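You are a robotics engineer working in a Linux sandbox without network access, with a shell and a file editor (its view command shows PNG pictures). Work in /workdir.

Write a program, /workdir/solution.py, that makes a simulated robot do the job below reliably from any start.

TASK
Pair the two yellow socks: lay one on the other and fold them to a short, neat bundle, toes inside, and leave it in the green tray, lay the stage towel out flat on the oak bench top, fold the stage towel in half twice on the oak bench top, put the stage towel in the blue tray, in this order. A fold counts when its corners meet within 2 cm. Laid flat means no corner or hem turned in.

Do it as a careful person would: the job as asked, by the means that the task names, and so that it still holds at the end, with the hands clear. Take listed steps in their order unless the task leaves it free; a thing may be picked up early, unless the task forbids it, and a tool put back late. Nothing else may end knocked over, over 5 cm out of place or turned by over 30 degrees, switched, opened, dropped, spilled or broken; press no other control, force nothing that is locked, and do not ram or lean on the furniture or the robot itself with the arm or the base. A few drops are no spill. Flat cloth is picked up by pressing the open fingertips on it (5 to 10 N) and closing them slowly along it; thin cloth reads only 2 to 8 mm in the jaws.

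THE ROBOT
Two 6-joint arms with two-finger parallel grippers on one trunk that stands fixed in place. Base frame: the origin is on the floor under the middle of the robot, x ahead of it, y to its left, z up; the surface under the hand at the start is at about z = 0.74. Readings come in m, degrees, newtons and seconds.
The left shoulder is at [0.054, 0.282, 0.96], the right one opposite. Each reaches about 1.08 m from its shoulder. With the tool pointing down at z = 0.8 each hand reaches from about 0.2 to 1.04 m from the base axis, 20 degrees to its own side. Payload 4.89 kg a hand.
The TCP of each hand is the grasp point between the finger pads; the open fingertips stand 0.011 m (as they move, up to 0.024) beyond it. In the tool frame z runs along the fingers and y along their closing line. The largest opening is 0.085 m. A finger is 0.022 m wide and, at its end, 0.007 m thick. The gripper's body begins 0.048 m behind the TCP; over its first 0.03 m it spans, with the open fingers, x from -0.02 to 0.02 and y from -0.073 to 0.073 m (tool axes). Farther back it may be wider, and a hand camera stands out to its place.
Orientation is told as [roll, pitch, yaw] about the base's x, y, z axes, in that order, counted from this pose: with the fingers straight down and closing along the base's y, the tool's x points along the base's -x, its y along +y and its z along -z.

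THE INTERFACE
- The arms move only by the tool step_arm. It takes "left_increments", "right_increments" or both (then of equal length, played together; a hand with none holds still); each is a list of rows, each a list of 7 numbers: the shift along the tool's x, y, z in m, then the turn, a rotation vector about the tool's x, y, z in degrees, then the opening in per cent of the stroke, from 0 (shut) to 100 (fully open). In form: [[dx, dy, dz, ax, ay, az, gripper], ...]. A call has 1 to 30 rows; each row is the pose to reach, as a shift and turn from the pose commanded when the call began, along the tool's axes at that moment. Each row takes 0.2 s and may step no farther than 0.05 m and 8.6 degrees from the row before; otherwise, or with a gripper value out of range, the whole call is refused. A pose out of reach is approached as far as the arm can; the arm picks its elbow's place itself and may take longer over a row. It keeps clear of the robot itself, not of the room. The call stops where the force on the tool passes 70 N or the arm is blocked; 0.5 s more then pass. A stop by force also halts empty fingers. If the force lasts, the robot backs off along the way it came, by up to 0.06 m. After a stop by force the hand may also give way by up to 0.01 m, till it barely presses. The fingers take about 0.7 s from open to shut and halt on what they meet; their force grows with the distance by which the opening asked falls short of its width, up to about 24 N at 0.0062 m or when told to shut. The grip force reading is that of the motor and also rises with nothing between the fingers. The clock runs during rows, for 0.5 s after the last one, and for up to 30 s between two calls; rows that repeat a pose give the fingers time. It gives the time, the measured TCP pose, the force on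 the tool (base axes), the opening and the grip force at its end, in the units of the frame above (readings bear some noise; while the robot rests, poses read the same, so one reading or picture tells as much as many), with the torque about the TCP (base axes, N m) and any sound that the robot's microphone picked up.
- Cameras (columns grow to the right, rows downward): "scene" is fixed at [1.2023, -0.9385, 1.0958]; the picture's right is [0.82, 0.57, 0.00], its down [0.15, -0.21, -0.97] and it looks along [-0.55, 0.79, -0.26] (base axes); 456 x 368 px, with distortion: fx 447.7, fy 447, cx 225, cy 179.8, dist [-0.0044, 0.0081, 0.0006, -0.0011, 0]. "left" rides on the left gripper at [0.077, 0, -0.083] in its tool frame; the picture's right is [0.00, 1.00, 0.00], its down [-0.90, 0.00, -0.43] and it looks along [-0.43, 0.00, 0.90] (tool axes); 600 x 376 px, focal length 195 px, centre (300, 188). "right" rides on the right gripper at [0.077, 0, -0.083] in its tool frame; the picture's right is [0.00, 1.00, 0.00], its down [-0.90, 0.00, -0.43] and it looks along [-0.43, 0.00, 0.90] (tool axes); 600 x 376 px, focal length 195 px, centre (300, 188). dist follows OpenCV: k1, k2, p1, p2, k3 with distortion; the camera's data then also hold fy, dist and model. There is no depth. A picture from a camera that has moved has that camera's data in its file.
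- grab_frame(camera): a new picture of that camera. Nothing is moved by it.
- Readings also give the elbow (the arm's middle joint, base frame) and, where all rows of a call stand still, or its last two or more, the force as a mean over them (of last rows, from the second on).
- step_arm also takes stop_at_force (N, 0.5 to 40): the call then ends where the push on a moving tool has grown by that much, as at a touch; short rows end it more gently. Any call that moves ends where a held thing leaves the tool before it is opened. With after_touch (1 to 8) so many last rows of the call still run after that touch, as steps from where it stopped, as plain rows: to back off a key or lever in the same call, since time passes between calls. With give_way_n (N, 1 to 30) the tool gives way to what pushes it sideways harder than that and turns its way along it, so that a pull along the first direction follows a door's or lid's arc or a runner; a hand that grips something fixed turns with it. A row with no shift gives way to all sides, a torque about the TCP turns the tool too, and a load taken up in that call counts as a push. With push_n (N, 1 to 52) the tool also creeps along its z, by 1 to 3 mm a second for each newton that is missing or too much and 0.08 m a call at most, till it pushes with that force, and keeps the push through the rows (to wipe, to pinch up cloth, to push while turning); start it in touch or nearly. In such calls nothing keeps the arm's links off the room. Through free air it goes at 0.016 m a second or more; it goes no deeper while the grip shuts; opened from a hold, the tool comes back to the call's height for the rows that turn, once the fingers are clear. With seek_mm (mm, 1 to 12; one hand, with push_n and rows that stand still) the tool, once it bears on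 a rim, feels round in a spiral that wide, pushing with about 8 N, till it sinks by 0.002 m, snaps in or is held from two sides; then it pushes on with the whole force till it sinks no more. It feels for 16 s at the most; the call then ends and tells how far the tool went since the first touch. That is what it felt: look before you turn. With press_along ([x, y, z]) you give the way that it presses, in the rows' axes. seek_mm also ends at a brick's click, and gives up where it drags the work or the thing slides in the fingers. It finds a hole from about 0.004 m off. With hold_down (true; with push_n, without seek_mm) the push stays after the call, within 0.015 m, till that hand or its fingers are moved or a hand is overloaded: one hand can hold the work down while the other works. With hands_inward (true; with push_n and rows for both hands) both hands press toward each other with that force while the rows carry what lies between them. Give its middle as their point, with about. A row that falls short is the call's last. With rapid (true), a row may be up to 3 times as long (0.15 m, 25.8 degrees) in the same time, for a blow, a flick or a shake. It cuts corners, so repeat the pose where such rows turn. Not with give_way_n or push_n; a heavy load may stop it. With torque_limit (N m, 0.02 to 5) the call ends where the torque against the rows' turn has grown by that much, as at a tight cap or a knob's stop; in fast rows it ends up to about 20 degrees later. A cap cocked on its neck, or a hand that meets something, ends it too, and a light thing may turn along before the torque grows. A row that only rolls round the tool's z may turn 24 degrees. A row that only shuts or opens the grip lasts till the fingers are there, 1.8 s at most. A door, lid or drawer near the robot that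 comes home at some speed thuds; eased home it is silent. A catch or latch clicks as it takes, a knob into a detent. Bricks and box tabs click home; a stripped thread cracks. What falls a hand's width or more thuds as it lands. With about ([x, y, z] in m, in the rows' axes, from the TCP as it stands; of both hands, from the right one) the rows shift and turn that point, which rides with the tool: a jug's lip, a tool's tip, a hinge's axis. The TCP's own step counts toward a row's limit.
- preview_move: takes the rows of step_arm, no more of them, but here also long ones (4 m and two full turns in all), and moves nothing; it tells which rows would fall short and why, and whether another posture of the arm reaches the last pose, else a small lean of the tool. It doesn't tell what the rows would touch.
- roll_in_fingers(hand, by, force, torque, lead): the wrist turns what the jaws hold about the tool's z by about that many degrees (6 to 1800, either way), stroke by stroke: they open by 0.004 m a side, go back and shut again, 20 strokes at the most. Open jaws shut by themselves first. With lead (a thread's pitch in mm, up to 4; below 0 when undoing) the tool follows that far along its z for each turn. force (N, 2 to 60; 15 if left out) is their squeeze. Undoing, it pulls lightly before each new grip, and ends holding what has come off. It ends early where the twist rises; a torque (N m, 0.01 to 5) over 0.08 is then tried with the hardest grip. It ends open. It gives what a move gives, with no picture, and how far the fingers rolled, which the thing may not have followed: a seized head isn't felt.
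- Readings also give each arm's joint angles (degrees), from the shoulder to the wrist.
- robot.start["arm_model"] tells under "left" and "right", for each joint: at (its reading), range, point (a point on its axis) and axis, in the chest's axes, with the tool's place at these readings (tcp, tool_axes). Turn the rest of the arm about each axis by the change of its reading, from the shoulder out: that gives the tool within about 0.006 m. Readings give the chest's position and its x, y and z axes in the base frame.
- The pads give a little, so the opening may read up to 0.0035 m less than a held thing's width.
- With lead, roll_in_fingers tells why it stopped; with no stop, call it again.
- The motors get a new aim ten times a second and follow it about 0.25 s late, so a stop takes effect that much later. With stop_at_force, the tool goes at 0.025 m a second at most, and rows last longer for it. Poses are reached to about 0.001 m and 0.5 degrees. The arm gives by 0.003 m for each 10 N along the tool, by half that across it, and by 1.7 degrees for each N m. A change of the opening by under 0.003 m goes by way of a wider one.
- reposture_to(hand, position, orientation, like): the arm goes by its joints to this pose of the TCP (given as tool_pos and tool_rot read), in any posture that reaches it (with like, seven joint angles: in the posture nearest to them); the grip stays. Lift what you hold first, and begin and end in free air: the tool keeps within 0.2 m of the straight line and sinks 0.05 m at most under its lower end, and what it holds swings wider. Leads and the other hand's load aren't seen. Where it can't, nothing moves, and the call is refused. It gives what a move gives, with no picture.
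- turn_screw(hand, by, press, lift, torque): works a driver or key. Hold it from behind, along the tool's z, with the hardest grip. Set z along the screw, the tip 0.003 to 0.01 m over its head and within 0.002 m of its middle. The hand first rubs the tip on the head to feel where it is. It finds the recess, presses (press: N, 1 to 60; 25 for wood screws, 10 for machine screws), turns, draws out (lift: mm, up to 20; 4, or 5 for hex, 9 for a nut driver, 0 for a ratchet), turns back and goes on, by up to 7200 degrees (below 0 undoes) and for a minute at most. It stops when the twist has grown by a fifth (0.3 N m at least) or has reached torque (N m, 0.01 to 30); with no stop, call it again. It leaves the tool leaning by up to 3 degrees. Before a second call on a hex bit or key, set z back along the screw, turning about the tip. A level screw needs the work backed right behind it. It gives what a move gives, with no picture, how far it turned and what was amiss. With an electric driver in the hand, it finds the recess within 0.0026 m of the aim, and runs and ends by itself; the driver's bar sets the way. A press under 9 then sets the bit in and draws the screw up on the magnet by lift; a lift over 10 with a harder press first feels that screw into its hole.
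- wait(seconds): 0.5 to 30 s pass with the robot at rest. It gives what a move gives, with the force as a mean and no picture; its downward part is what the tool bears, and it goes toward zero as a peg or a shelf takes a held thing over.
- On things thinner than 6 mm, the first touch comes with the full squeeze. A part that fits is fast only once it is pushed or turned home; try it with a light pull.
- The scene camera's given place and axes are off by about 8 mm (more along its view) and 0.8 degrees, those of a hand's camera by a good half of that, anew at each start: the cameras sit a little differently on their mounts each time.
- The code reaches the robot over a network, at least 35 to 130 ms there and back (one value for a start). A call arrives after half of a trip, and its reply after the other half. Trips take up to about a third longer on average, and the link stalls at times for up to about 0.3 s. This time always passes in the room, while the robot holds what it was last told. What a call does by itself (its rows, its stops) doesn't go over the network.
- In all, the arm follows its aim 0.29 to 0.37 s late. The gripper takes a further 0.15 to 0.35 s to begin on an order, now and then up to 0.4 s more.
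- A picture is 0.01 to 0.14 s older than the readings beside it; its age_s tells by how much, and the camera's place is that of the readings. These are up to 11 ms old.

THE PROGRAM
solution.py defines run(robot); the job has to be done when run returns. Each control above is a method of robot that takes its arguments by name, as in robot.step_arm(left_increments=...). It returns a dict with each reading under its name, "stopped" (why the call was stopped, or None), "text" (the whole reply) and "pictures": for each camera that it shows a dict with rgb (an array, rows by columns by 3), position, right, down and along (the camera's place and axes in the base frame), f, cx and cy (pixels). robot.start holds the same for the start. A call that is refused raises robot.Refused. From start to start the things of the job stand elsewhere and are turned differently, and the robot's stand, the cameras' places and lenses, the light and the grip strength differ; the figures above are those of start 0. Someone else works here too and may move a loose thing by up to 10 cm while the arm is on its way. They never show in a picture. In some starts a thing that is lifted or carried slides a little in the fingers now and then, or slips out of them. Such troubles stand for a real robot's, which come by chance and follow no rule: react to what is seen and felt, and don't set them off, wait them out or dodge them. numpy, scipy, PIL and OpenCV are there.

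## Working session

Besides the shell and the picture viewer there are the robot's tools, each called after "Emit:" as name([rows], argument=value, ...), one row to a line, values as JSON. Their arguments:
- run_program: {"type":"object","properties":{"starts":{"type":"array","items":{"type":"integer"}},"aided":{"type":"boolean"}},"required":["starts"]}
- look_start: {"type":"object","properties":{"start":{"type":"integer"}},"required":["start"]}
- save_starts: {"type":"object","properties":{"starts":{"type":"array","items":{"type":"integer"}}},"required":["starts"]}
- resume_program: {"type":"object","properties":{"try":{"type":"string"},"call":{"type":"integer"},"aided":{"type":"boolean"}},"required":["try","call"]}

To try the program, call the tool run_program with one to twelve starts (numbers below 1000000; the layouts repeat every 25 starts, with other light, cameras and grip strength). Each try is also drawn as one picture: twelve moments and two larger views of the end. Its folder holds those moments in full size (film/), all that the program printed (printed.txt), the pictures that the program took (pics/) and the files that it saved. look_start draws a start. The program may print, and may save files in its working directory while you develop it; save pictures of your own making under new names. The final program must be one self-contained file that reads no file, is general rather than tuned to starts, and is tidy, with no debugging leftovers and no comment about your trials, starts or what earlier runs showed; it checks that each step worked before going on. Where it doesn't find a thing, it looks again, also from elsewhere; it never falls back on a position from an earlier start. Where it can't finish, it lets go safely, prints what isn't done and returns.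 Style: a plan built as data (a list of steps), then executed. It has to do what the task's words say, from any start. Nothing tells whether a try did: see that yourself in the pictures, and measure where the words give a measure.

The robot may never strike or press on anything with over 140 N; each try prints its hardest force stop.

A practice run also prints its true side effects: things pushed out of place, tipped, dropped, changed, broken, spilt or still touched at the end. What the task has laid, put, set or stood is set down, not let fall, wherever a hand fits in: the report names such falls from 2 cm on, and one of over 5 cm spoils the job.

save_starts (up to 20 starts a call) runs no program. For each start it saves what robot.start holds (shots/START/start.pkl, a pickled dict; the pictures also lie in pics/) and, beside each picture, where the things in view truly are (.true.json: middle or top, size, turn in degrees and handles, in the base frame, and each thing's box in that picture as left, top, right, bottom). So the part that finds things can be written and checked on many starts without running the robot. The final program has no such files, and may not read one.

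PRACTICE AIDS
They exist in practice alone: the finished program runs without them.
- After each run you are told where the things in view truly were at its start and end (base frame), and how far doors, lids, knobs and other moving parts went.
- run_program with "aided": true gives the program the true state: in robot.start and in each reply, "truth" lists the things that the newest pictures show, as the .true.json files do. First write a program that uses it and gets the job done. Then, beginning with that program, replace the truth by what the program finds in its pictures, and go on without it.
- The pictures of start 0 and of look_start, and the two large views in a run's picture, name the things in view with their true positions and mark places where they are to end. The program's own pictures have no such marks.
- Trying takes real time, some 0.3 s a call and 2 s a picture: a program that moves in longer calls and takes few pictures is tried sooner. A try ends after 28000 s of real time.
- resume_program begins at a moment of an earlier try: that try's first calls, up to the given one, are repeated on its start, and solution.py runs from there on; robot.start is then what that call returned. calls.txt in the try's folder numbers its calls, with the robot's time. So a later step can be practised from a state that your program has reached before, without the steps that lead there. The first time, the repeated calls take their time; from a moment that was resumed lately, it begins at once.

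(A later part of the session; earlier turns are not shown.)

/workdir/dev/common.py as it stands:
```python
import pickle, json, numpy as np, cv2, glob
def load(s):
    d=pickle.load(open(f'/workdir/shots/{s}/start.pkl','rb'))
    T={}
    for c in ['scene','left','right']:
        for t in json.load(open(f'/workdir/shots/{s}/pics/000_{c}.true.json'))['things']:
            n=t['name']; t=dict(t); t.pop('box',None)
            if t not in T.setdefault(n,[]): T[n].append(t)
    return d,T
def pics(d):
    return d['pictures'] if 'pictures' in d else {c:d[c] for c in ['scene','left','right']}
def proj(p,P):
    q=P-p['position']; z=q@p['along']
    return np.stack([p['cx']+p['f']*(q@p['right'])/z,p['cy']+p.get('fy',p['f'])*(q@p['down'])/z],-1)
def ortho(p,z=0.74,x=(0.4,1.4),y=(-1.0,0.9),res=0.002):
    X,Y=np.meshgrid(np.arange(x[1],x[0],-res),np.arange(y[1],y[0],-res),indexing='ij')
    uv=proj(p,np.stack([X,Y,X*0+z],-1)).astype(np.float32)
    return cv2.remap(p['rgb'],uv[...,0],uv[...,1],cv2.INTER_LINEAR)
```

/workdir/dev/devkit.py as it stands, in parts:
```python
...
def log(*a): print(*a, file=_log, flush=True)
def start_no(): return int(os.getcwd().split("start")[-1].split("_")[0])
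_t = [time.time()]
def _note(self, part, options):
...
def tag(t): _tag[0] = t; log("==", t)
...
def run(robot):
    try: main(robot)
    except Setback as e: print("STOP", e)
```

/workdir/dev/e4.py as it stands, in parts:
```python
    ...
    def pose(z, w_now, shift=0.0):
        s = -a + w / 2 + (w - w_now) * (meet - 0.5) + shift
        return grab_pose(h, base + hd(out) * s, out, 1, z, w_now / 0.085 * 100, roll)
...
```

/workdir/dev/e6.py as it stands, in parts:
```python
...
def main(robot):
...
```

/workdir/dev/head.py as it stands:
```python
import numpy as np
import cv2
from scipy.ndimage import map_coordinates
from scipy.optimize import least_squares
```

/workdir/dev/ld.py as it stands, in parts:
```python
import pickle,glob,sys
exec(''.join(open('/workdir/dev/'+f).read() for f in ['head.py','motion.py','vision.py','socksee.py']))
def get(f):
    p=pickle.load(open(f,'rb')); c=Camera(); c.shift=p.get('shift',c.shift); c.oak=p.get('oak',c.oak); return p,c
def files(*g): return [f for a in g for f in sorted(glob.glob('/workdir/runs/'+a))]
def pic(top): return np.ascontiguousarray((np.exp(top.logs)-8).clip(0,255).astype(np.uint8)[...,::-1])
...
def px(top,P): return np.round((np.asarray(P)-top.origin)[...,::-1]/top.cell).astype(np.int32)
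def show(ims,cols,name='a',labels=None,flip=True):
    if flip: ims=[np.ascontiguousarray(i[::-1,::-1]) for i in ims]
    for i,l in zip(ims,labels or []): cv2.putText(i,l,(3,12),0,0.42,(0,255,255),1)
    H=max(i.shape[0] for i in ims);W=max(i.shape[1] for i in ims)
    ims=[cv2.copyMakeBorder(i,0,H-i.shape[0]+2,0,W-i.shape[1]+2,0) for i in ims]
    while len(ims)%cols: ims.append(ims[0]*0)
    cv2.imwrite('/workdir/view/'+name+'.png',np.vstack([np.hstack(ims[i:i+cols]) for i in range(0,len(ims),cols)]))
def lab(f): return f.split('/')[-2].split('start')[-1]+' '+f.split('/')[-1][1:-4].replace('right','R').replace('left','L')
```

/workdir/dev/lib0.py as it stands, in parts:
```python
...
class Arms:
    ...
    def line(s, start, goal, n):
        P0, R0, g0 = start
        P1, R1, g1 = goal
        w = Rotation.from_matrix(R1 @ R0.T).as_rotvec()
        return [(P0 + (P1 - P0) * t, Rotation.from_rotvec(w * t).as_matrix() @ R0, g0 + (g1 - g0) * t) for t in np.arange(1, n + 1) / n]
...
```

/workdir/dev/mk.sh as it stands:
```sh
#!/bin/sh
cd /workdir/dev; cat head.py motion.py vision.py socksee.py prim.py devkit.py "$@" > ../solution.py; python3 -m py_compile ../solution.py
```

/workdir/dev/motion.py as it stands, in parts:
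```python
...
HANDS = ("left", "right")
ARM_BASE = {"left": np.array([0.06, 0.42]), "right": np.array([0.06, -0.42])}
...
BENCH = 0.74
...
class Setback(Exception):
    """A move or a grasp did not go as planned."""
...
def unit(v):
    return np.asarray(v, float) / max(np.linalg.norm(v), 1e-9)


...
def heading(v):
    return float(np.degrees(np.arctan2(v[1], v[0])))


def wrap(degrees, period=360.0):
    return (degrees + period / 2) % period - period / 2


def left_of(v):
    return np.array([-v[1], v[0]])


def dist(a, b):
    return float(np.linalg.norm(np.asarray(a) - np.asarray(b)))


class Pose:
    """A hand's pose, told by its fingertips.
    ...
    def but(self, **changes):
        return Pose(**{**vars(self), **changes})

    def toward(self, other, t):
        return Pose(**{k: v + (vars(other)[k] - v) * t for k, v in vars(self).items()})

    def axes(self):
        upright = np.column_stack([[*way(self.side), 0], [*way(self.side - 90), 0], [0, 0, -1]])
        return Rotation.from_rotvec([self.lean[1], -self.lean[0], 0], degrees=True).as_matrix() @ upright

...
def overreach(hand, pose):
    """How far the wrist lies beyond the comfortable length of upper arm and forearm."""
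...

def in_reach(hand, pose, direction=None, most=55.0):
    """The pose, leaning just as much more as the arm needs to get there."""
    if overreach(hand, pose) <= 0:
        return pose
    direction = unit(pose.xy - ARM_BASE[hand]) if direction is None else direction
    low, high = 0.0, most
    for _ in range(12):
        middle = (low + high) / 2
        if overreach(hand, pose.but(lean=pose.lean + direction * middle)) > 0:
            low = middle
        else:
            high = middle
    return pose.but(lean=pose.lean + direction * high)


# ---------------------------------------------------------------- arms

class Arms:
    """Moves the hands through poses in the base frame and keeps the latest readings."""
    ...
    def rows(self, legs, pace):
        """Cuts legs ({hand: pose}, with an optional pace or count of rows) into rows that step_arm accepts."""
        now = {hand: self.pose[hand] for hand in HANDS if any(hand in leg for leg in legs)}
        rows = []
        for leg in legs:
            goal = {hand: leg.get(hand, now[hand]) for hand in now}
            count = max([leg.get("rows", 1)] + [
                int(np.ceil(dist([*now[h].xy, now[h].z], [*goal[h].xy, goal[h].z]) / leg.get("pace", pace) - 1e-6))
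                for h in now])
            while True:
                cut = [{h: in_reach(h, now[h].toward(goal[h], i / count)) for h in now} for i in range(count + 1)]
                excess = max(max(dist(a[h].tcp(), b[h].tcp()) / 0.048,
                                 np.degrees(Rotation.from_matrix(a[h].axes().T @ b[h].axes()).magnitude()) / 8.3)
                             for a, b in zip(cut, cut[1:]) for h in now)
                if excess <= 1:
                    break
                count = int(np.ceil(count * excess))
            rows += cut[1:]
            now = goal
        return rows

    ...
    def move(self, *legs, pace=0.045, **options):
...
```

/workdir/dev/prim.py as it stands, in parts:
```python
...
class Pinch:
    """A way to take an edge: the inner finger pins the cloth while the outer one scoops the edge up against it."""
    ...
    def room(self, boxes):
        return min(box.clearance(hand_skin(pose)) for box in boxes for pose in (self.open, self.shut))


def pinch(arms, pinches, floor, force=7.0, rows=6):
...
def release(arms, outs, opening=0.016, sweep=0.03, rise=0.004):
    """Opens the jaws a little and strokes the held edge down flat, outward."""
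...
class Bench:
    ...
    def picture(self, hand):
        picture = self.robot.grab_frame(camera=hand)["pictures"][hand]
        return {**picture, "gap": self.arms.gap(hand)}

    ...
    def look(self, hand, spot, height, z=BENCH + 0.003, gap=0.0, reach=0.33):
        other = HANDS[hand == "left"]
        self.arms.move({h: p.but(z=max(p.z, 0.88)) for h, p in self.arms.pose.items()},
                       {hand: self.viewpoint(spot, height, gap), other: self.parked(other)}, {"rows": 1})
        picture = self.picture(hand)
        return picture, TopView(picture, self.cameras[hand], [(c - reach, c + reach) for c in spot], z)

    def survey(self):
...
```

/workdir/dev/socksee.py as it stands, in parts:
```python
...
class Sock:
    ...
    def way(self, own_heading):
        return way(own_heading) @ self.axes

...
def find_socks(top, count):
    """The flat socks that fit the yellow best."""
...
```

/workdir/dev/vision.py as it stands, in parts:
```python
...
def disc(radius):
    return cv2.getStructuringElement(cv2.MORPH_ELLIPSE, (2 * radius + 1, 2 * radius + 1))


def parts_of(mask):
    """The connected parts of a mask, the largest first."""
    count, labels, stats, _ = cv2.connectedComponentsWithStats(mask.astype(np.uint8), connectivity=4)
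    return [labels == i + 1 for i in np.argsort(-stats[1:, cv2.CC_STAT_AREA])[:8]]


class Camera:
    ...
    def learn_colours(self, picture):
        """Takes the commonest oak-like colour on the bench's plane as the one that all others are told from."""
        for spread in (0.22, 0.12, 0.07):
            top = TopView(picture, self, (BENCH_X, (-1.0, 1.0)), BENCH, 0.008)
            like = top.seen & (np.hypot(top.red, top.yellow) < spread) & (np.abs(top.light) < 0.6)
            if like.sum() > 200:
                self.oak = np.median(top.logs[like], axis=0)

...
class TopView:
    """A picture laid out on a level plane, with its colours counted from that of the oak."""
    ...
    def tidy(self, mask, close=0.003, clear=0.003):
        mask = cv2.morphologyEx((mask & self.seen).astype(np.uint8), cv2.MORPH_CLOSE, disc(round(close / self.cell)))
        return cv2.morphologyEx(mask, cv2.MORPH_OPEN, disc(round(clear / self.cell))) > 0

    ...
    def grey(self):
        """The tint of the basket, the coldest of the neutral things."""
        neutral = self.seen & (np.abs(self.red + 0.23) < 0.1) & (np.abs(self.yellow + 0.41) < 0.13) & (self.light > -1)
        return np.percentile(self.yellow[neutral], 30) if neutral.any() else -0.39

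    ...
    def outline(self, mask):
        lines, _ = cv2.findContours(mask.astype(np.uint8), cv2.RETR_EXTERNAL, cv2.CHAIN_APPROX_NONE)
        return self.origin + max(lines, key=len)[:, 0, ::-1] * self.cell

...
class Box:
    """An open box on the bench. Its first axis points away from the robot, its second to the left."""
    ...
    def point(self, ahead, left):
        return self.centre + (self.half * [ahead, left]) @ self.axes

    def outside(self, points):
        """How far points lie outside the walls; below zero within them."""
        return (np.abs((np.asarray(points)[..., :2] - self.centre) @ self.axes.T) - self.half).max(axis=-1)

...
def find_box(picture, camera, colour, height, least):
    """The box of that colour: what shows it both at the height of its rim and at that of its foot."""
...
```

View /workdir/view/a.png

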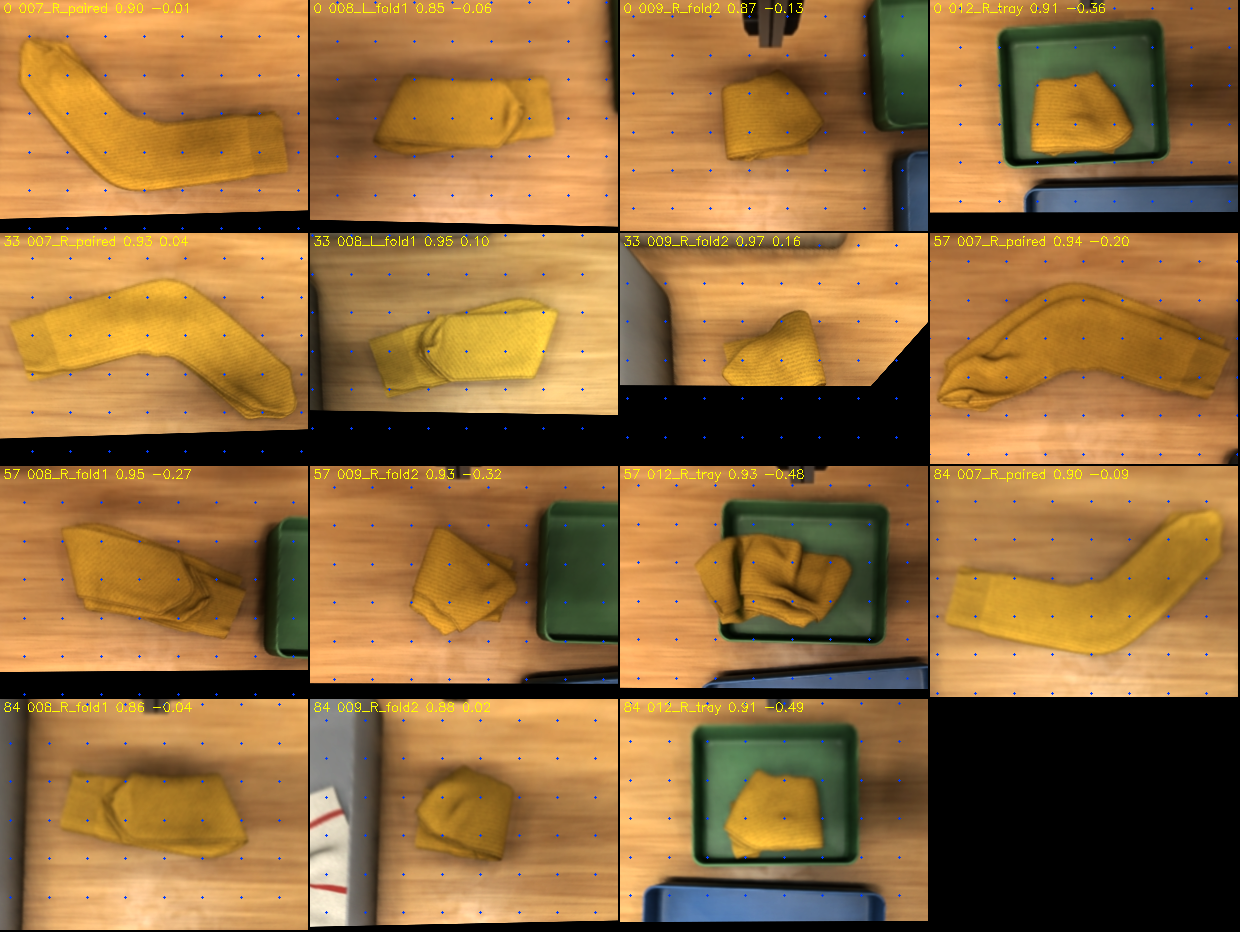

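```bash
cd /workdir/runs; tail -12 010_start33/log.txt | cut -c1-220; tail -5 010_start33/calls.txt | cut -c1-200; ls 010_start33; tail -14 010_start0/log.txt | cut -c1-200
```

```text
[61.5 +6] n5   l: [0.988, -0.003, 0.747] s175 l[37.0, 9.0] e[-0.1, -0.0, -0.5] F[-0.4, 0.2, -0.7] gap 60.4
[64.5 +40] n11 {'push_n': 7.0}  l: [0.99, 0.018, 0.747] s175 l[37.0, 9.0] e[6.0, 0.8, -2.7] F[1.3, -1.7, 6.8] gap 7.5
[67.3 +33] n10   l: [0.946, 0.176, 0.768] s200 l[1.0, -0.0] e[4.5, 1.3, -3.4] F[0.1, 0.0, 0.4] gap 7.0
[70.0 +30] n10   l: [0.933, 0.219, 0.836] s200 l[1.0, -0.0] e[1.9, 0.6, -0.2] F[0.0, 0.2, -0.4] gap 27.6
== fold2
[76.8 +10] n29   l: [0.55, 0.472, 1.05] s180 l[0.0, 0.0] e[2.0, 0.1, -1.1] F[0.1, 0.3, 0.1] gap 0.1 r: [0.967, 0.157, 0.92] s180 l[39.0, 25.0] e[-0.9, 0.5, -1.5] F[0.2, 0.5, 0.0] gap 0.0
look 9 right fold2
bundle [-0.01048905 -0.04977068] [0.11503873 0.04983534]
pinch right [0.915 0.151] room [np.float64(0.11), np.float64(0.12)] 105.06199713436942
[80.1 +7] n12   r: [0.935, 0.156, 0.9] s105 l[18.0, 53.0] e[-1.6, 0.6, -0.8] F[0.3, -0.7, -0.8] gap 80.0
[81.9 +17] n5   r: [0.935, 0.156, 0.747] s105 l[24.0, 57.0] e[1.2, 1.0, 5.0] F[-1.1, -1.4, 0.4] gap 80.0
   NOTE ['the right forearm leant on something, up to 17 N']
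log.txt
pics
printed.txt
solution.py
v001_left_survey.pkl
v002_right_survey.pkl
v003_left_survey.pkl
v004_right_survey.pkl
v005_right_socks.pkl
v006_scene_hang.pkl
v007_right_paired.pkl
v008_left_fold1.pkl
v009_right_fold2.pkl
look 9 right fold2
bundle [-0.01495186 -0.03928015] [0.11287479 0.07130078]
pinch right [ 0.82  -0.142] room [np.float64(0.085), np.float64(0.039)] 98.07250606482094
[76.4 +7] n10   r: [0.84, -0.139, 0.9] s98 l[12.0, 2.0] e[0.6, 0.3, -0.6] F[-0.2, 0.5, -1.2] gap 80.2
[78.1 +7] n5   r: [0.84, -0.139, 0.747] s98 l[12.0, 2.0] e[-0.0, -0.2, 0.1] F[0.2, 0.1, -0.8] gap 80.2
[81.4 +77] n13 {'push_n': 9}  r: [0.856, -0.137, 0.747] s98 l[12.0, 2.0] e[2.8, 0.1, 2.6] F[1.1, -1.3, 11.3] gap 14.1
[84.4 +48] n11   r: [0.966, -0.361, 0.88] s94 l[3.0, 0.0] e[1.3, 0.7, -4.8] F[0.2, -0.3, 0.4] gap 13.3
look 10 scene carry
look 11 right carry
[87.2 +48] n9   r: [0.916, -0.364, 0.755] s94 l[0.0, 0.0] e[1.4, 0.0, 3.8] F[2.0, 0.7, 6.6] gap 13.9
[89.9 +37] n10   r: [0.886, -0.366, 0.825] s94 l[0.0, 0.0] e[0.1, -0.1, -0.6] F[-0.9, -0.4, 0.2] gap 44.9
== tray
[93.5 +7] n14   l: [0.55, 0.383, 1.05] s180 l[0.0, 0.0] e[-0.5, -1.7, 1.0] F[-0.9, 0.4, 0.2] gap 0.0 r: [0.952, -0.363, 0.92] s180 l[2.0, 0.0] e[0.8, 0.2, -0.3] F[0.0, 0.5, -0.2] gap 0.0
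look 12 right tray
tail: cannot open '010_start33/calls.txt' for reading: No such file or directory
```

```bash
cd /workdir/dev; timeout 20 python3 - <<'E'
exec(open('ld.py').read()+open('prim.py').read())
p=Pinch('right',np.array([0.915,0.151]),way(195.06),105.06,0.06,0.08,12,0.3)
for z in(.9,.747):
  for t in np.linspace(0,1,6):
    q=p.open.toward(p.shut,t).but(z=z); print(z,round(t,1),round(overreach('right',q),4),in_reach('right',q).lean.round(1))
class R: pass
A=Arms.__new__(Arms); A.pose={'right':in_reach('right',p.open.but(z=.747)),'left':p.open}
print(len(A.rows([{'right':p.open.but(z=.747),'rows':3},{'right':p.shut.but(z=.747),'rows':8}],.045)))
E
echo rc $?
```

```text
rc 124
```

```bash
cd /workdir/dev; python3 - <<'E'
s=open('motion.py').read()
a=s.index('def in_reach'); b=s.index('# ---------------------------------------------------------------- arms')
s=s[:a]+'''def in_reach(hand, pose, direction=None, most=48.0):
    """The pose, leaning just as much more as the arm needs to get there, up to most degrees in all."""
    if overreach(hand, pose) <= 0:
        return pose
    direction = unit(pose.xy - ARM_BASE[hand]) if direction is None else direction
    already = pose.lean @ direction
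    low, high = 0.0, max(0.0, np.sqrt(max(0.0, most ** 2 - pose.lean @ pose.lean + already ** 2)) - already)
    for _ in range(12):
        middle = (low + high) / 2
        if overreach(hand, pose.but(lean=pose.lean + direction * middle)) > 0:
            low = middle
        else:
            high = middle
    return pose.but(lean=pose.lean + direction * high)


'''+s[b:]
s=s.replace('''            while True:
                cut''','''            for _ in range(6):
                cut''').replace('''                count = int(np.ceil(count * excess))
''','''                count = int(np.ceil(count * min(excess, 8 if count < 10 else 1.5)))
            else:
                raise Setback("no smooth way to the pose")
''')
open('motion.py','w').write(s)
s=open('devkit.py').read()
s=s.replace('''    try: main(robot)''','''    import signal
    def _out(*a): raise KeyboardInterrupt("watchdog")
    signal.signal(signal.SIGALRM, _out); signal.alarm(WATCH)
    try: main(robot)''').replace('_t = [time','WATCH = 1500\n_t = [time')
open('devkit.py','w').write(s)
E
timeout 20 python3 -u - <<'E'
exec(open('ld.py').read()+open('prim.py').read())
p=Pinch('right',np.array([0.915,0.151]),way(195.06),105.06,0.06,0.08,12,0.3)
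A=Arms.__new__(Arms); A.pose={'right':in_reach('right',p.open.but(z=.747)),'left':p.open}
print(len(A.rows([{'right':p.open.but(z=.747),'rows':3},{'right':p.shut.but(z=.747),'rows':8}],.045)),A.pose['right'].lean,overreach('right',A.pose['right']))
E
cat ../runs/010_start0/calls.txt | tail -4 | cut -c1-150; for s in 0 57 84; do grep -o '+[0-9]*\]' ../runs/010_start$s/log.txt | tr -d '+]' | paste -sd+ | python3 -c "print(eval(input()))"; done
```

```text
11 [11.67737332 46.55790966] 0.01673116762305149
39 87.2 s step_arm
40 89.9 s step_arm
41 93.5 s step_arm
42 93.7 s grab_frame
618
594
634
```

```bash
cd /workdir/dev; cat > towelsee.py <<'E'

# ---------------------------------------------------------------- towel

TOWEL_WIDTH, TOWEL_LENGTH, STRIPE_INSET = 0.30, 0.44, 0.037


class Corner:
    """A corner of the towel that lies open, with the ways inward along its short and its long edge."""

    def __init__(self, xy, turn, mirror, score=0.0):
        self.xy, self.mirror, self.score = np.array(xy), mirror, score
        self.short, self.long = way(turn), way(turn + 90 * mirror)


def towel_in(top, ground):
    """The towel's shape against the given ground, and its red stripes."""
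    stripes = (top.red > -0.04) & (top.yellow < -0.2) & (top.red - top.yellow > 0.3) & top.seen
    if ground == "grey":
        cloth = (top.yellow > top.grey() + 0.045) & (top.yellow < -0.12)
    else:
        cloth = (top.red + top.yellow < -0.3) & (top.red > -0.33) & (top.yellow > top.grey_limit()) & (top.light > -0.9)
    return top.tidy(cloth | stripes, 0.004, 0.004), stripes


def find_corners(top, cloth, stripes):
    """Places where two edges meet squarely and a stripe runs beside one of them, the surest first."""
    size = int(0.07 / top.cell)
    offsets = np.stack(np.meshgrid(*[np.arange(-size, size + 1) * top.cell] * 2, indexing="ij"), -1)
    ground, cloth, stripes = (m.astype(np.float32) for m in (top.seen & ~cloth, cloth, stripes))
    poses, best, index = [], np.zeros(cloth.shape, np.float32), np.zeros(cloth.shape, int)

    def share(values, stencil):
        return cv2.filter2D(values, -1, stencil.astype(np.float32) / stencil.sum(), borderType=cv2.BORDER_CONSTANT)

    for mirror in (1, -1):
        for turn in range(0, 360, 6):
            a, b = offsets @ way(turn), offsets @ way(turn + 90 * mirror)
            near, depth = (a < 0.055) & (b < 0.04), np.minimum(a, b)
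            score = (share(cloth, near & (depth > 0) & (depth < 0.01)) * share(ground, near & (depth < 0) & (depth > -0.01))) ** 2
            score *= np.clip(0.3 + 1.5 * share(stripes, near & (b > 0) & (np.abs(a - STRIPE_INSET) < 0.007)), 0, 1)
            index[score > best] = len(poses)
            best = np.maximum(best, score)
            poses.append((turn, mirror))
    corners = []
    while len(corners) < 4 and best.max() > 0.45:
        spot = np.unravel_index(best.argmax(), best.shape)
        corners.append(Corner(top.grid[spot], *poses[index[spot]], best[spot]))
        best[np.linalg.norm(top.grid - top.grid[spot], axis=-1) < 0.04] = 0
    return corners
E
sed -i 's/ & (top.yellow > top.grey_limit())//' towelsee.py
sed -i "s/'socksee.py'\]/'socksee.py','towelsee.py']/" ld.py; sed -i 's/socksee.py prim/socksee.py towelsee.py prim/' mk.sh
timeout 200 python3 - <<'E'
exec(open('ld.py').read())
from common import load,pics
import time
ims=[];L=[]
def draw(t,cloth,st,C):
    im=pic(t); e=cloth^(cv2.erode(cloth.astype(np.uint8),disc(1))>0); im[e]=(255,0,0); im[st]=(255,0,255)
    for k in C:
        cv2.line(im,px(t,k.xy),px(t,k.xy+k.short*.04),(0,255,0)); cv2.line(im,px(t,k.xy),px(t,k.xy+k.long*.04),(0,255,255))
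    return im
for f in files('010*/v001*'):
    p,c=get(f); c.learn_colours(p); b=find_box(p,c,'grey',.07,.1)
    t=TopView(p,c,[(b.centre[0]-.25,b.centre[0]+.25),(b.centre[1]-.2,b.centre[1]+.2)],.748); t0=time.time()
    cloth,st=towel_in(t,'grey'); cloth=parts_of(cloth&(b.outside(t.grid)<-.008))[0]; C=find_corners(t,cloth,st)
    print([(k.xy.round(3).tolist(),round(float(k.score),2),round(heading(-k.short))) for k in C],[q['corners'] for q in p['truth'] if 'towel' in q['name']],time.time()-t0)
    ims.append(draw(t,cloth,st,C))
for f in files('008*/v008*'):
    p,c=get(f); c.learn_colours(p); y=p['position'][1]
    t=TopView(p,c,[(.53,1.05),(y-.25,y+.25)],.744)
    cloth,st=towel_in(t,'oak'); cloth=parts_of(cloth)[0]; C=find_corners(t,cloth,st)
    print([(k.xy.round(3).tolist(),round(float(k.score),2)) for k in C],[q['corners'] for q in p['truth'] if 'towel' in q['name']])
    ims.append(draw(t,cloth,st,C))
show([cv2.resize(i,None,fx=1.25,fy=1.25) for i in ims],4)
E
```

```text
[([0.918, 0.285], 0.83, 24), ([0.642, 0.303], 0.82, 156)] [[[0.916, 0.29, 0.747], [0.929, 0.445, 0.772], [0.731, 0.472, 0.75], [0.64, 0.314, 0.754]]] 1.3154101371765137
[([0.908, 0.35], 0.89, 24), ([0.634, 0.362], 0.87, 156), ([0.952, 0.502], 0.46, -36)] [[[0.916, 0.346, 0.748], [0.937, 0.487, 0.784], [0.729, 0.52, 0.75], [0.643, 0.361, 0.754]]] 1.3295583724975586
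[([0.914, 0.149], 0.87, 24), ([0.638, 0.161], 0.8, 162), ([0.87, 0.349], 0.46, 144)] [[[0.918, 0.145, 0.747], [0.928, 0.297, 0.772], [0.729, 0.32, 0.75], [0.639, 0.162, 0.754]]] 1.323075294494629
[([0.917, 0.196], 0.91, 24), ([0.643, 0.206], 0.83, 162)] [[[0.917, 0.193, 0.747], [0.928, 0.348, 0.772], [0.728, 0.369, 0.75], [0.643, 0.21, 0.754]]] 1.295508861541748
[([0.564, 0.076], 0.86), ([0.596, -0.22], 0.73)] [[[0.598, -0.213, 0.743], [1.024, -0.159, 0.754], [0.991, 0.128, 0.753], [0.567, 0.082, 0.743]]]
[([0.54, 0.118], 0.56), ([0.674, -0.03], 0.47)] [[[0.99, 0.041, 0.747], [1.0, 0.051, 0.759], [0.534, 0.108, 0.733], [0.547, -0.023, 0.743]]]
[([0.564, 0.142], 0.85), ([0.588, -0.156], 0.68)] [[[0.589, -0.163, 0.743], [1.019, -0.109, 0.751], [0.983, 0.172, 0.753], [0.56, 0.133, 0.743]]]
[([0.572, -0.033], 0.89), ([0.574, -0.333], 0.74)] [[[0.58, -0.329, 0.743], [1.006, -0.334, 0.756], [1.012, -0.045, 0.744], [0.579, -0.033, 0.744]]]
```

View /workdir/view/a.png

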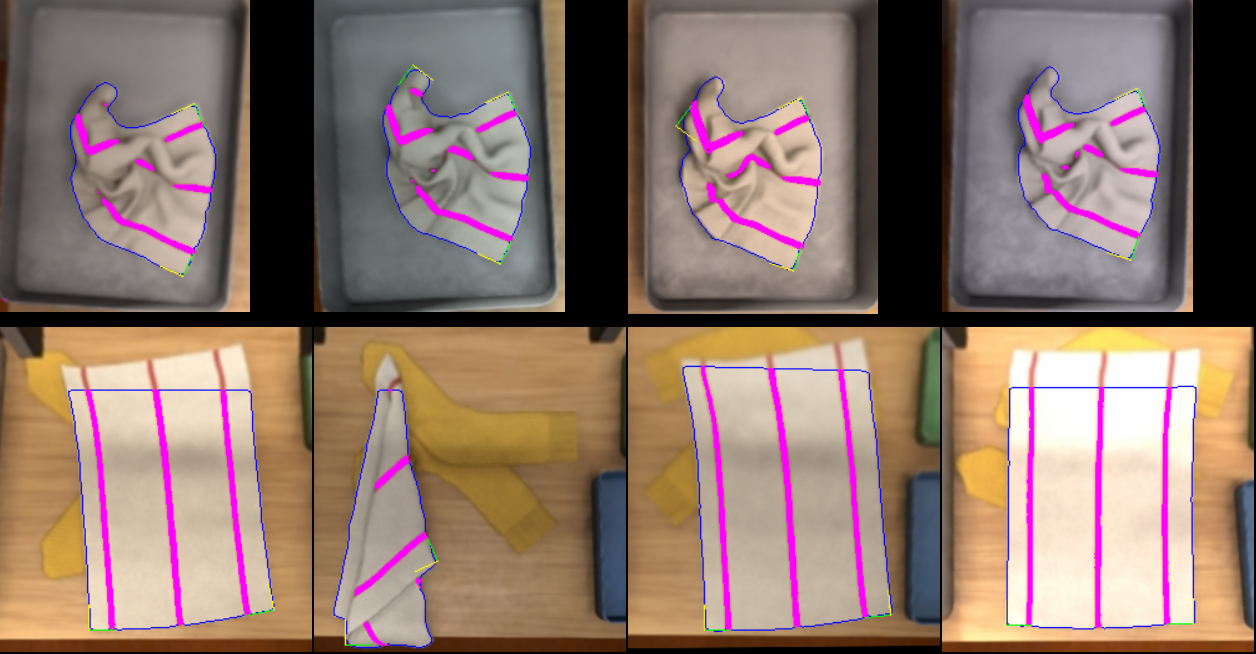

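```bash
cd /workdir/dev; cat > e7.py <<'E'
def best_pinch(B, hand, edge, out, prefer, *a, **k):
    c = [Pinch(hand, edge, out, heading(out) + s, *a, **k) for s in (90, -90)]
    c.sort(key=lambda p: abs(wrap(p.open.side - prefer)))
    log("pinch", hand, edge.round(3), "room", [round(float(p.room(B.boxes.values())), 3) for p in c], c[0].open.side)
    return c[0]

def quad(top):
    cloth, _ = towel_in(top, "oak"); line = top.outline(parts_of(cloth)[0]); box = Box(line, 0)
    own = (line - box.centre) @ box.axes.T
    C = np.array([line[(own @ d).argmax()] for d in ((-1, -1), (1, -1), (1, 1), (-1, 1))])
    log("quad", C.round(3).tolist(), "size", (box.half * 2).round(3), "turn", round(heading(box.axes[0]), 1), "sides", [round(dist(C[i], C[i - 1]), 3) for i in range(4)])
    return C, line, box

def pair_poses(c, z, ang, w, **k):
    return {**{h: Pose(np.array(c) + s * way(ang) * w / 2, z, 90 + ang) for h, s in (("left", 1), ("right", -1))}, **k}

def spread(B, W, hang, X, yc, z, nod=0.0):
    A = B.arms; top = BENCH + hang + 0.02
    A.move(pair_poses([0.50, yc], top, 90, W), {"rows": 2})
    low = BENCH + min(0.1, hang * 0.25)
    end = pair_poses([X, yc], z, 90, W, pace=0.02)
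    for h in HANDS: end[h] = in_reach(h, end[h].but(xy=end[h].xy + [0, 0.03 * (1 if h == "left" else -1)], gap=0.02, lean=(nod, 0)), way(0), 45).but(xy=end[h].xy, gap=0)
    A.move(pair_poses([0.50, yc], low, 90, W), pair_poses([(0.5 + X) / 2, yc], (low + z) / 2 + 0.012, 90, W), {h: end[h].but(z=z + 0.015, xy=end[h].xy - [0.03, 0]) for h in HANDS}, end, pace=0.035)
    release(A, {"left": way(90), "right": way(-90)}, 0.018, 0.035, 0.002)

def main(robot):
    B = Bench(robot); A = B.arms; k = start_no() // 25 % 4
    tag("survey"); B.survey()
    tag("socks"); _, top = B.look("right", (0.81, B.middle), 0.48)
    for s in sorted(find_socks(top, 2), key=lambda s: s.outline()[:, 0].mean()):
        p = Pinch("right", s.point((0.12, 0)) - [0.03, 0], way(180), 90, 0.055, 0.05, 0, 0.5)
        A.move({"right": p.open.but(z=0.85)}); pinch(A, [p], BENCH + 0.002, rows=3)
        A.move({"right": A.pose["right"].but(z=1.05)}, {"right": Pose((0.8, B.boxes["blue"].centre[1] - 0.33), 1.0, 90)}, {"right": Pose((0.8, B.boxes["blue"].centre[1] - 0.33), 0.82, 90)},
               {"right": Pose((0.8, B.boxes["blue"].centre[1] - 0.33), 0.9, 90, gap=0.04), "rows": 3})
    K = B.boxes["basket"]
    def corners(hand, spot, height):
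        _, top = B.look(hand, spot, height, z=0.748)
        cloth, st = towel_in(top, "grey"); cloth = parts_of(cloth & (K.outside(top.grid) < -0.008))[0]
        C = find_corners(top, cloth, st); log([(c.xy.round(3).tolist(), round(float(c.score), 2)) for c in C]); return C
    tag("basket"); C = corners("left", K.centre - [0.03, 0.05], 0.36)
    near, far = sorted(C[:2], key=lambda c: c.xy[0])
    inset, w = 0.028, 0.04
    p = best_pinch(B, "left", far.xy + far.long * 0.013, -far.short, 115, inset, w)
    A.move({"left": p.open.but(z=0.88)}); pinch(A, [p], 0.747)
    shift = np.array([0.045, 0.0])
    A.move({"left": A.pose["left"].but(z=0.755)}, {"left": A.pose["left"].but(z=0.755, xy=A.pose["left"].xy + shift)},
           {"right": Pose(near.xy + [0.0, 0.0], 0.88, 75, gap=0.04)}, {"rows": 1})
    tag("near"); pic = B.picture("right"); top = TopView(pic, B.cameras["right"], [(c - .12, c + .12) for c in near.xy], 0.75)
    cloth, st = towel_in(top, "grey"); C = find_corners(top, cloth & (K.outside(top.grid) < -0.008), st); log([(c.xy.round(3).tolist(), round(float(c.score), 2)) for c in C])
    near = min(C, key=lambda c: dist(c.xy, near.xy + shift)) if C else near
    p = best_pinch(B, "right", near.xy + near.long * 0.013, -near.short, 67, inset, w)
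    A.move({"right": p.open.but(z=0.88)}); pinch(A, [p], 0.747)
    yc = (max(B.boxes[n].point(a, 1)[1] for n in ("blue", "green") for a in (-1, 1)) + min(K.point(a, -1)[1] for a in (-1, 1))) / 2; B.middle = yc
    W = 0.30 - 2 * inset + 0.002
    mid = (A.pose["left"].xy + A.pose["right"].xy) / 2
    A.move({h: A.pose[h].but(z=0.84) for h in HANDS}, pair_poses(mid + [-0.1, -0.03], 1.05, 30, W - .01), pair_poses([0.6, yc + 0.2], 1.2, 70, W))
    spread(B, W, 0.44, 0.995, yc, 0.744)
    tag("flat"); _, top = B.look("right", (0.79, yc), 0.54)
    C, line, box = quad(top)
    # fold 1
    inset, w = [(0.028, 0.04), (0.02, 0.035), (0.028, 0.04), (0.02, 0.035)][k]
    nod = [0, 0, 30, -15][k]
    def on_edge(a, b, line):
        m = (a + b) / 2; d = unit(b - a); near = line[(np.abs((line - m) @ d) < 0.012) & (np.abs((line - m) @ left_of(d)) < 0.04)]
        return m + left_of(d) * np.mean((near - m) @ left_of(d))
    E = {"left": on_edge(C[2], C[3], line), "right": on_edge(C[0], C[1], line)}
    o = unit(E["left"] - E["right"])
    P = [best_pinch(B, h, E[h], o * s, 180, inset, w) for h, s in (("left", 1), ("right", -1))]
    A.move({p.hand: p.open.but(z=0.88) for p in P}); pinch(A, P, BENCH + 0.002)
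    W = dist(*(A.pose[h].xy for h in HANDS)) - 0.006
    mid = (A.pose["left"].xy + A.pose["right"].xy) / 2
    A.move(pair_poses(mid, 0.80, heading(o), W), pair_poses(mid, 0.97, heading(o), W), pace=0.035)
    spread(B, W, 0.22, 0.80, yc, 0.746, nod)
    tag("half"); _, top = B.look("right", (0.70, yc), 0.32)
    C, line, box = quad(top)
    far_hand = "left"
    E = {"left": on_edge(C[1], C[2], line), "right": on_edge(C[3], C[0], line)}
    o = unit(E["left"] - E["right"])
    P = [best_pinch(B, h, E[h], o * s, 90, inset + 0.004, w + 0.005) for h, s in (("left", 1), ("right", -1))]
    for p, s in zip(P, (-1, 1)):
        p.open, p.shut = (q.but(lean=-p.out * 6 + left_of(o) * s * 20) for q in (p.open, p.shut))
    A.move({"left": P[0].open.but(z=0.9, xy=P[0].open.xy + [0, 0.15]), "right": P[1].open.but(z=0.9, xy=P[1].open.xy - [0, 0.1])}, {p.hand: p.open.but(z=0.86) for p in P}); pinch(A, P, BENCH + 0.003)
    W = dist(*(A.pose[h].xy for h in HANDS)) - 0.006
    mid = (A.pose["left"].xy + A.pose["right"].xy) / 2
    up = lambda z: {h: A.pose[h].but(z=z, xy=mid + o * s * W / 2) for h, s in (("left", 1), ("right", -1))}
    a = pair_poses([0.6, yc], 0.92, 45, W)
    a["left"].lean, a["right"].lean = np.array([0, -15.]), np.array([0, 15.])
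    A.move(up(0.8), up(0.91), a, pace=0.035)
    spread(B, W, 0.15, 0.75, yc, 0.748, nod)
    tag("quarter"); _, top = B.look("right", (0.68, yc), 0.24)
    C, line, box = quad(top)
    T = B.boxes["blue"]
    if k % 2 == 0:
        e = on_edge(C[0], C[1], line); o = unit(e - on_edge(C[2], C[3], line))
        p = best_pinch(B, "right", e, o, 180, 0.035, 0.05, 8)
        A.move({"right": p.open.but(z=0.86)}); pinch(A, [p], BENCH + 0.004)
        s = A.pose["right"]; d = -T.axes[1]
        goal = Pose(T.centre + d * (0.11 - 0.04), 0.752, s.side + wrap(heading(d) - 90 - s.side))
        A.move({"right": s.but(z=0.78, xy=s.xy + o * 0.03)}, {"right": goal.but(xy=T.centre - d * 0.16, z=0.82)}, {"right": goal.but(xy=T.centre - d * 0.05, z=0.80)}, {"right": goal.but(xy=goal.xy - d * 0.03, z=0.77)}, {"right": goal}, pace=0.025)
    else:
        e = on_edge(C[1], C[2], line); o = unit(e - on_edge(C[3], C[0], line))
        p = best_pinch(B, "right", e, o, 90, 0.035, 0.05, 8)
        A.move({"right": p.open.but(z=0.86)}); pinch(A, [p], BENCH + 0.004)
        s = A.pose["right"]; d = T.axes[0]
        goal = Pose(T.centre + d * (0.075 - 0.04), 0.752, s.side + wrap(heading(d) + 90 - s.side))
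        A.move({"right": s.but(z=0.92, xy=s.xy - o * 0.06)}, {"right": goal.but(xy=T.centre - d * 0.18, z=0.94)}, {"right": goal.but(xy=T.centre - d * 0.16, z=0.82)}, {"right": goal.but(xy=goal.xy - d * 0.03, z=0.785)}, {"right": goal}, pace=0.03)
    release(A, {"right": d}, 0.024, 0.035)
    tag("tray"); B.look("right", T.centre, 0.24)
E
./mk.sh e7.py
```

```text
(no output)
```

Emit:
run_program(starts=[4,32,58,84], aided=true)

```text
start 4: the program ran to its end; ended at 159 s after 58 calls; force stops 0; side effects: none; picture: runs/011_start4/film.png
truly, at the start (base frame, m): green tray inside top [0.924, -0.422, 0.744], turned -91.0 degrees; yellow sock middle [0.729, -0.055, 0.742]; yellow sock middle [0.891, -0.069, 0.743]; stage towel middle [0.808, 0.353, 0.767]; oak bench top top [0.949, -0.2, 0.74], turned -90.0 degrees; blue tray inside top [0.701, -0.424, 0.744], turned -88.0 degrees; grey basket middle [0.848, 0.371, 0.775], turned -91.0 degrees; blue tray middle [0.701, -0.424, 0.757], turned -88.0 degrees
truly, at the end (base frame, m): green tray inside top [0.924, -0.422, 0.744], turned -91.0 degrees; yellow sock middle [0.791, -0.769, 0.751]; yellow sock middle [0.816, -0.744, 0.772]; stage towel middle [0.685, -0.36, 0.761]; oak bench top top [0.949, -0.2, 0.74], turned -90.0 degrees; blue tray inside top [0.701, -0.424, 0.744], turned -88.0 degrees; blue tray middle [0.701, -0.424, 0.757], turned -88.0 degrees; green tray middle [0.924, -0.422, 0.757], turned -91.0 degrees; grey basket middle [0.847, 0.371, 0.775], turned -92.0 degrees

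start 32: the program ran to its end; ended at 176 s after 59 calls; force stops 0; side effects: none; picture: runs/011_start32/film.png
truly, at the start (base frame, m): green tray inside top [0.934, -0.515, 0.744], turned -91.0 degrees; yellow sock middle [0.68, -0.147, 0.742]; yellow sock middle [0.94, -0.188, 0.743]; stage towel middle [0.809, 0.252, 0.767]; oak bench top top [0.95, -0.3, 0.74], turned -90.0 degrees; blue tray inside top [0.696, -0.544, 0.744], turned -85.0 degrees; blue tray middle [0.696, -0.544, 0.757], turned -85.0 degrees; grey basket middle [0.822, 0.222, 0.775], turned -90.0 degrees
truly, at the end (base frame, m): green tray inside top [0.934, -0.515, 0.744], turned -91.0 degrees; yellow sock middle [0.806, -0.849, 0.752]; yellow sock middle [0.788, -0.858, 0.773]; stage towel middle [0.632, -0.542, 0.749]; oak bench top top [0.95, -0.3, 0.74], turned -90.0 degrees; blue tray inside top [0.698, -0.544, 0.744], turned -85.0 degrees; blue tray middle [0.698, -0.544, 0.757], turned -85.0 degrees; green tray middle [0.934, -0.515, 0.757], turned -91.0 degrees; grey basket middle [0.83, 0.222, 0.775], turned -89.0 degrees

start 58: the program ran to its end; ended at 42 s after 15 calls; force stops 0; side effects: none; picture: runs/011_start58/film.png
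truly, at the start (base frame, m): green tray inside top [0.934, -0.298, 0.744], turned -93.0 degrees; yellow sock middle [0.73, 0.052, 0.742]; yellow sock middle [0.94, 0.028, 0.743]; stage towel middle [0.808, 0.453, 0.767]; oak bench top top [0.949, -0.1, 0.74], turned -90.0 degrees; blue tray inside top [0.692, -0.326, 0.744], turned -90.0 degrees; grey basket middle [0.816, 0.458, 0.775], turned -87.0 degrees; blue tray middle [0.692, -0.326, 0.757], turned -90.0 degrees
truly, at the end (base frame, m): green tray inside top [0.934, -0.298, 0.744], turned -93.0 degrees; yellow sock middle [0.789, -0.65, 0.752]; yellow sock middle [0.94, 0.028, 0.743]; stage towel middle [0.808, 0.453, 0.767]; oak bench top top [0.949, -0.1, 0.74], turned -90.0 degrees; blue tray inside top [0.692, -0.326, 0.744], turned -90.0 degrees; teal t-shirt middle [1.214, 0.232, 0.788]; green tray middle [0.934, -0.298, 0.757], turned -93.0 degrees; cream basket middle [1.222, 0.35, 0.78], turned -90.0 degrees; grey basket middle [0.816, 0.458, 0.775], turned -87.0 degrees
STOP out of reach

start 84: the program crashed; ended at 58 s after 21 calls; force stops 0; side effects: none; picture: runs/011_start84/film.png
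truly, at the start (base frame, m): green tray inside top [0.929, -0.488, 0.744], turned -89.0 degrees; yellow sock middle [0.681, -0.118, 0.742]; yellow sock middle [0.891, -0.104, 0.743]; stage towel middle [0.809, 0.302, 0.768]; oak bench top top [0.949, -0.25, 0.74], turned -90.0 degrees; blue tray inside top [0.7, -0.472, 0.744], turned -92.0 degrees; grey basket middle [0.81, 0.305, 0.775], turned -92.0 degrees; blue tray middle [0.7, -0.472, 0.757], turned -92.0 degrees
truly, at the end (base frame, m): green tray inside top [0.929, -0.488, 0.744], turned -89.0 degrees; yellow sock middle [0.803, -0.819, 0.75]; yellow sock middle [0.807, -0.818, 0.771]; stage towel middle [0.809, 0.302, 0.768]; oak bench top top [0.949, -0.25, 0.74], turned -90.0 degrees; blue tray inside top [0.7, -0.472, 0.744], turned -92.0 degrees; grey basket middle [0.81, 0.305, 0.775], turned -92.0 degrees; blue tray middle [0.7, -0.472, 0.757], turned -92.0 degrees
Traceback (most recent call last):
  File "solution.py", line 621, in run
    try: main(robot)
         ~~~~^^^^^^^
  File "solution.py", line 663, in main
    near, far = sorted(C[:2], key=lambda c: c.xy[0])
    ^^^^^^^^^
ValueError: not enough values to unpack (expected 2, got 1)
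```

```bash
cd /workdir/dev; cat > tv.py <<'E'
# tv.py out cols half cell globs : top views centred on the towel
exec(open('/workdir/dev/ld.py').read())
out,cols,half,cell=sys.argv[1],int(sys.argv[2]),float(sys.argv[3]),float(sys.argv[4])
ims=[];L=[]
for f in sorted(files(*sys.argv[5:])):
    p,c=get(f); q=[t for t in p['truth'] or [] if 'towel' in t['name']]
    ctr=np.array(q[0]['centre'][:2]) if q else p['position'][:2]+[.22*(p['position'][2]-.74),0]
    h=max(half,.25) if 'flat' in f or 'basket' in f else max(half,.18) if 'half' in f else half
    t=TopView(p,c,[(ctr[0]-h,ctr[0]+h),(ctr[1]-h,ctr[1]+h)],.747,cell*h/half); im=pic(t)
    im=np.clip(255*(im/np.percentile(im,99.5))**2,0,255).astype(np.uint8)
    for x in np.arange(.5,1.2,.05):
        for y in np.arange(-.8,.7,.05): cv2.drawMarker(im,tuple(map(int,px(t,(x,y)))),(255,60,0),0,3)
    ims.append(im); L.append(lab(f)+' %.2f %.2f'%tuple(ctr))
show(ims,cols,out,L)
E
python3 tv.py a 4 0.15 0.001 '011*/v*flat*' '011*/v*half*' '011*/v*quarter*' '011*/v*tray*' '011*84/v*basket*' '011*32/v*basket*' '011*/v*near*';  grep -h -E "push_n|^pinch|^quad|NOTE|^\[\(|^\[\]" ../runs/011_start{4,32}/log.txt | cut -c1-250 | sed 's/e\[[^]]*\]//g; s/{.push_n.: 7.0}//'; tail -2 ../runs/011_start84/log.txt
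```

```text
[28.8 +47] n8   r: [0.765, -0.122, 0.745] s90 l[0.0, 0.0]  F[-0.5, -0.1, 6.4] gap 7.0
[48.0 +38] n8   r: [0.849, -0.137, 0.745] s90 l[0.0, 0.0]  F[0.8, -0.9, 7.6] gap 4.0
[([0.913, 0.248], 0.84), ([0.637, 0.258], 0.79)]
pinch left [0.908 0.26 ] room [0.004, 0.004] 114.0
[67.7 +8] n11   l: [0.888, 0.251, 0.75] s114 l[-5.0, -2.0]  F[0.0, 1.4, 7.4] gap 4.9
[([0.665, 0.228], 0.56)]
pinch right [0.665 0.241] room [-0.001, -0.001] 90.0
[79.2 +9] n11   r: [0.687, 0.241, 0.75] s90 l[6.0, 0.0]  F[1.1, 1.5, 6.8] gap 2.9
quad [[0.584, -0.21], [1.012, -0.192], [0.998, 0.102], [0.57, 0.086]] size [0.44  0.299] turn 2.5 sides [0.296, 0.428, 0.294, 0.428]
pinch left [0.784 0.092] room [0.036, 0.036] 182.72374516647903
pinch right [ 0.798 -0.197] room [0.028, 0.028] 182.72374516647903
[105.6 +8] n11   l: [0.785, 0.07, 0.745] s183 l[0.0, -6.0]  F[0.6, 1.5, 8.3] gap 2.8 r: [0.797, -0.175, 0.745] s183 l[-0.0, 6.0]  F[1.6, -0.4, 7.3] gap 3.5
quad [[0.604, -0.196], [0.836, -0.196], [0.832, 0.09], [0.612, 0.096]] size [0.237 0.313] turn 0.9 sides [0.292, 0.232, 0.286, 0.22]
pinch left [ 0.818 -0.053] room [0.159, 0.123] 89.10180752295331
pinch right [ 0.602 -0.05 ] room [0.156, 0.134] 89.10180752295332
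[129.9 +10] n11   l: [0.793, -0.053, 0.746] s89 l[-6.0, -20.0]  F[1.9, 1.3, 5.8] gap 6.6 r: [0.627, -0.05, 0.746] s89 l[6.0, 20.0]  F[-1.9, 0.0, 7.0] gap 2.9
quad [[0.63, -0.138], [0.778, -0.13], [0.75, 0.09], [0.554, 0.136]] size [0.211 0.306] turn 8.0 sides [0.284, 0.148, 0.222, 0.201]
pinch right [ 0.704 -0.136] room [0.065, 0.065] 190.1046142028843
[150.0 +9] n11   r: [0.699, -0.109, 0.747] s190 l[-1.0, 8.0]  F[1.1, -1.0, 5.7] gap 4.7
[26.1 +25] n8   r: [0.655, -0.221, 0.745] s90 l[0.0, 0.0]  F[1.5, -0.3, 9.1] gap 4.0
[46.0 +37] n8   r: [0.96, -0.261, 0.745] s90 l[0.0, 0.0]  F[-2.5, -0.4, 7.7] gap 4.9
[([0.637, 0.159], 0.87), ([0.915, 0.147], 0.87), ([0.963, 0.305], 0.53)]
pinch left [0.91  0.158] room [0.038, 0.009] 114.0
[67.9 +9] n11   l: [0.89, 0.149, 0.75] s114 l[-5.0, -2.0]  F[-0.6, 0.4, 8.6] gap 3.5
[([0.663, 0.129], 0.9)]
pinch right [0.664 0.141] room [0.006, 0.006] 84.00000000000003
[81.0 +10] n11   r: [0.686, 0.139, 0.75] s84 l[6.0, -1.0]  F[-2.0, -0.4, 8.1] gap 6.1
quad [[0.574, -0.32], [1.002, -0.326], [0.992, -0.03], [0.572, -0.026]] size [0.446 0.297] turn -0.6 sides [0.294, 0.428, 0.296, 0.42]
pinch left [ 0.782 -0.028] room [0.01, 0.01] 181.19919326691064
pinch right [ 0.788 -0.318] room [0.021, 0.021] 181.1991932669106
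[110.2 +11] n11   l: [0.782, -0.043, 0.745] s181 l[0.0, -6.0]  F[0.8, 1.1, 7.0] gap 7.4 r: [0.788, -0.304, 0.745] s181 l[-0.0, 6.0]  F[-1.1, 0.4, 12.1] gap 4.1
quad [[0.586, -0.316], [0.82, -0.334], [0.82, -0.032], [0.598, -0.024]] size [0.24  0.312] turn 0.0 sides [0.292, 0.235, 0.302, 0.222]
pinch left [ 0.811 -0.183] room [0.11, 0.139] 86.63057799025754
pinch right [ 0.585 -0.17 ] room [0.125, 0.136] 86.63057799025754
[136.0 +10] n11   l: [0.793, -0.182, 0.746] s87 l[-6.0, -21.0]  F[1.5, 0.7, 6.3] gap 4.9 r: [0.603, -0.171, 0.746] s87 l[7.0, 20.0]  F[2.0, -2.0, 9.5] gap 3.3
quad [[0.618, -0.252], [0.782, -0.248], [0.772, -0.03], [0.554, 0.012]] size [0.227 0.299] turn 2.2 sides [0.272, 0.164, 0.218, 0.222]
pinch right [ 0.764 -0.14 ] room [0.094, 0.151] 86.58592534076442
[159.8 +10] n11   r: [0.737, -0.138, 0.747] s87 l[-8.0, 0.0]  F[1.9, -0.4, 8.1] gap 6.5
look 6 left basket
[([0.641, 0.209], 0.84)]
```

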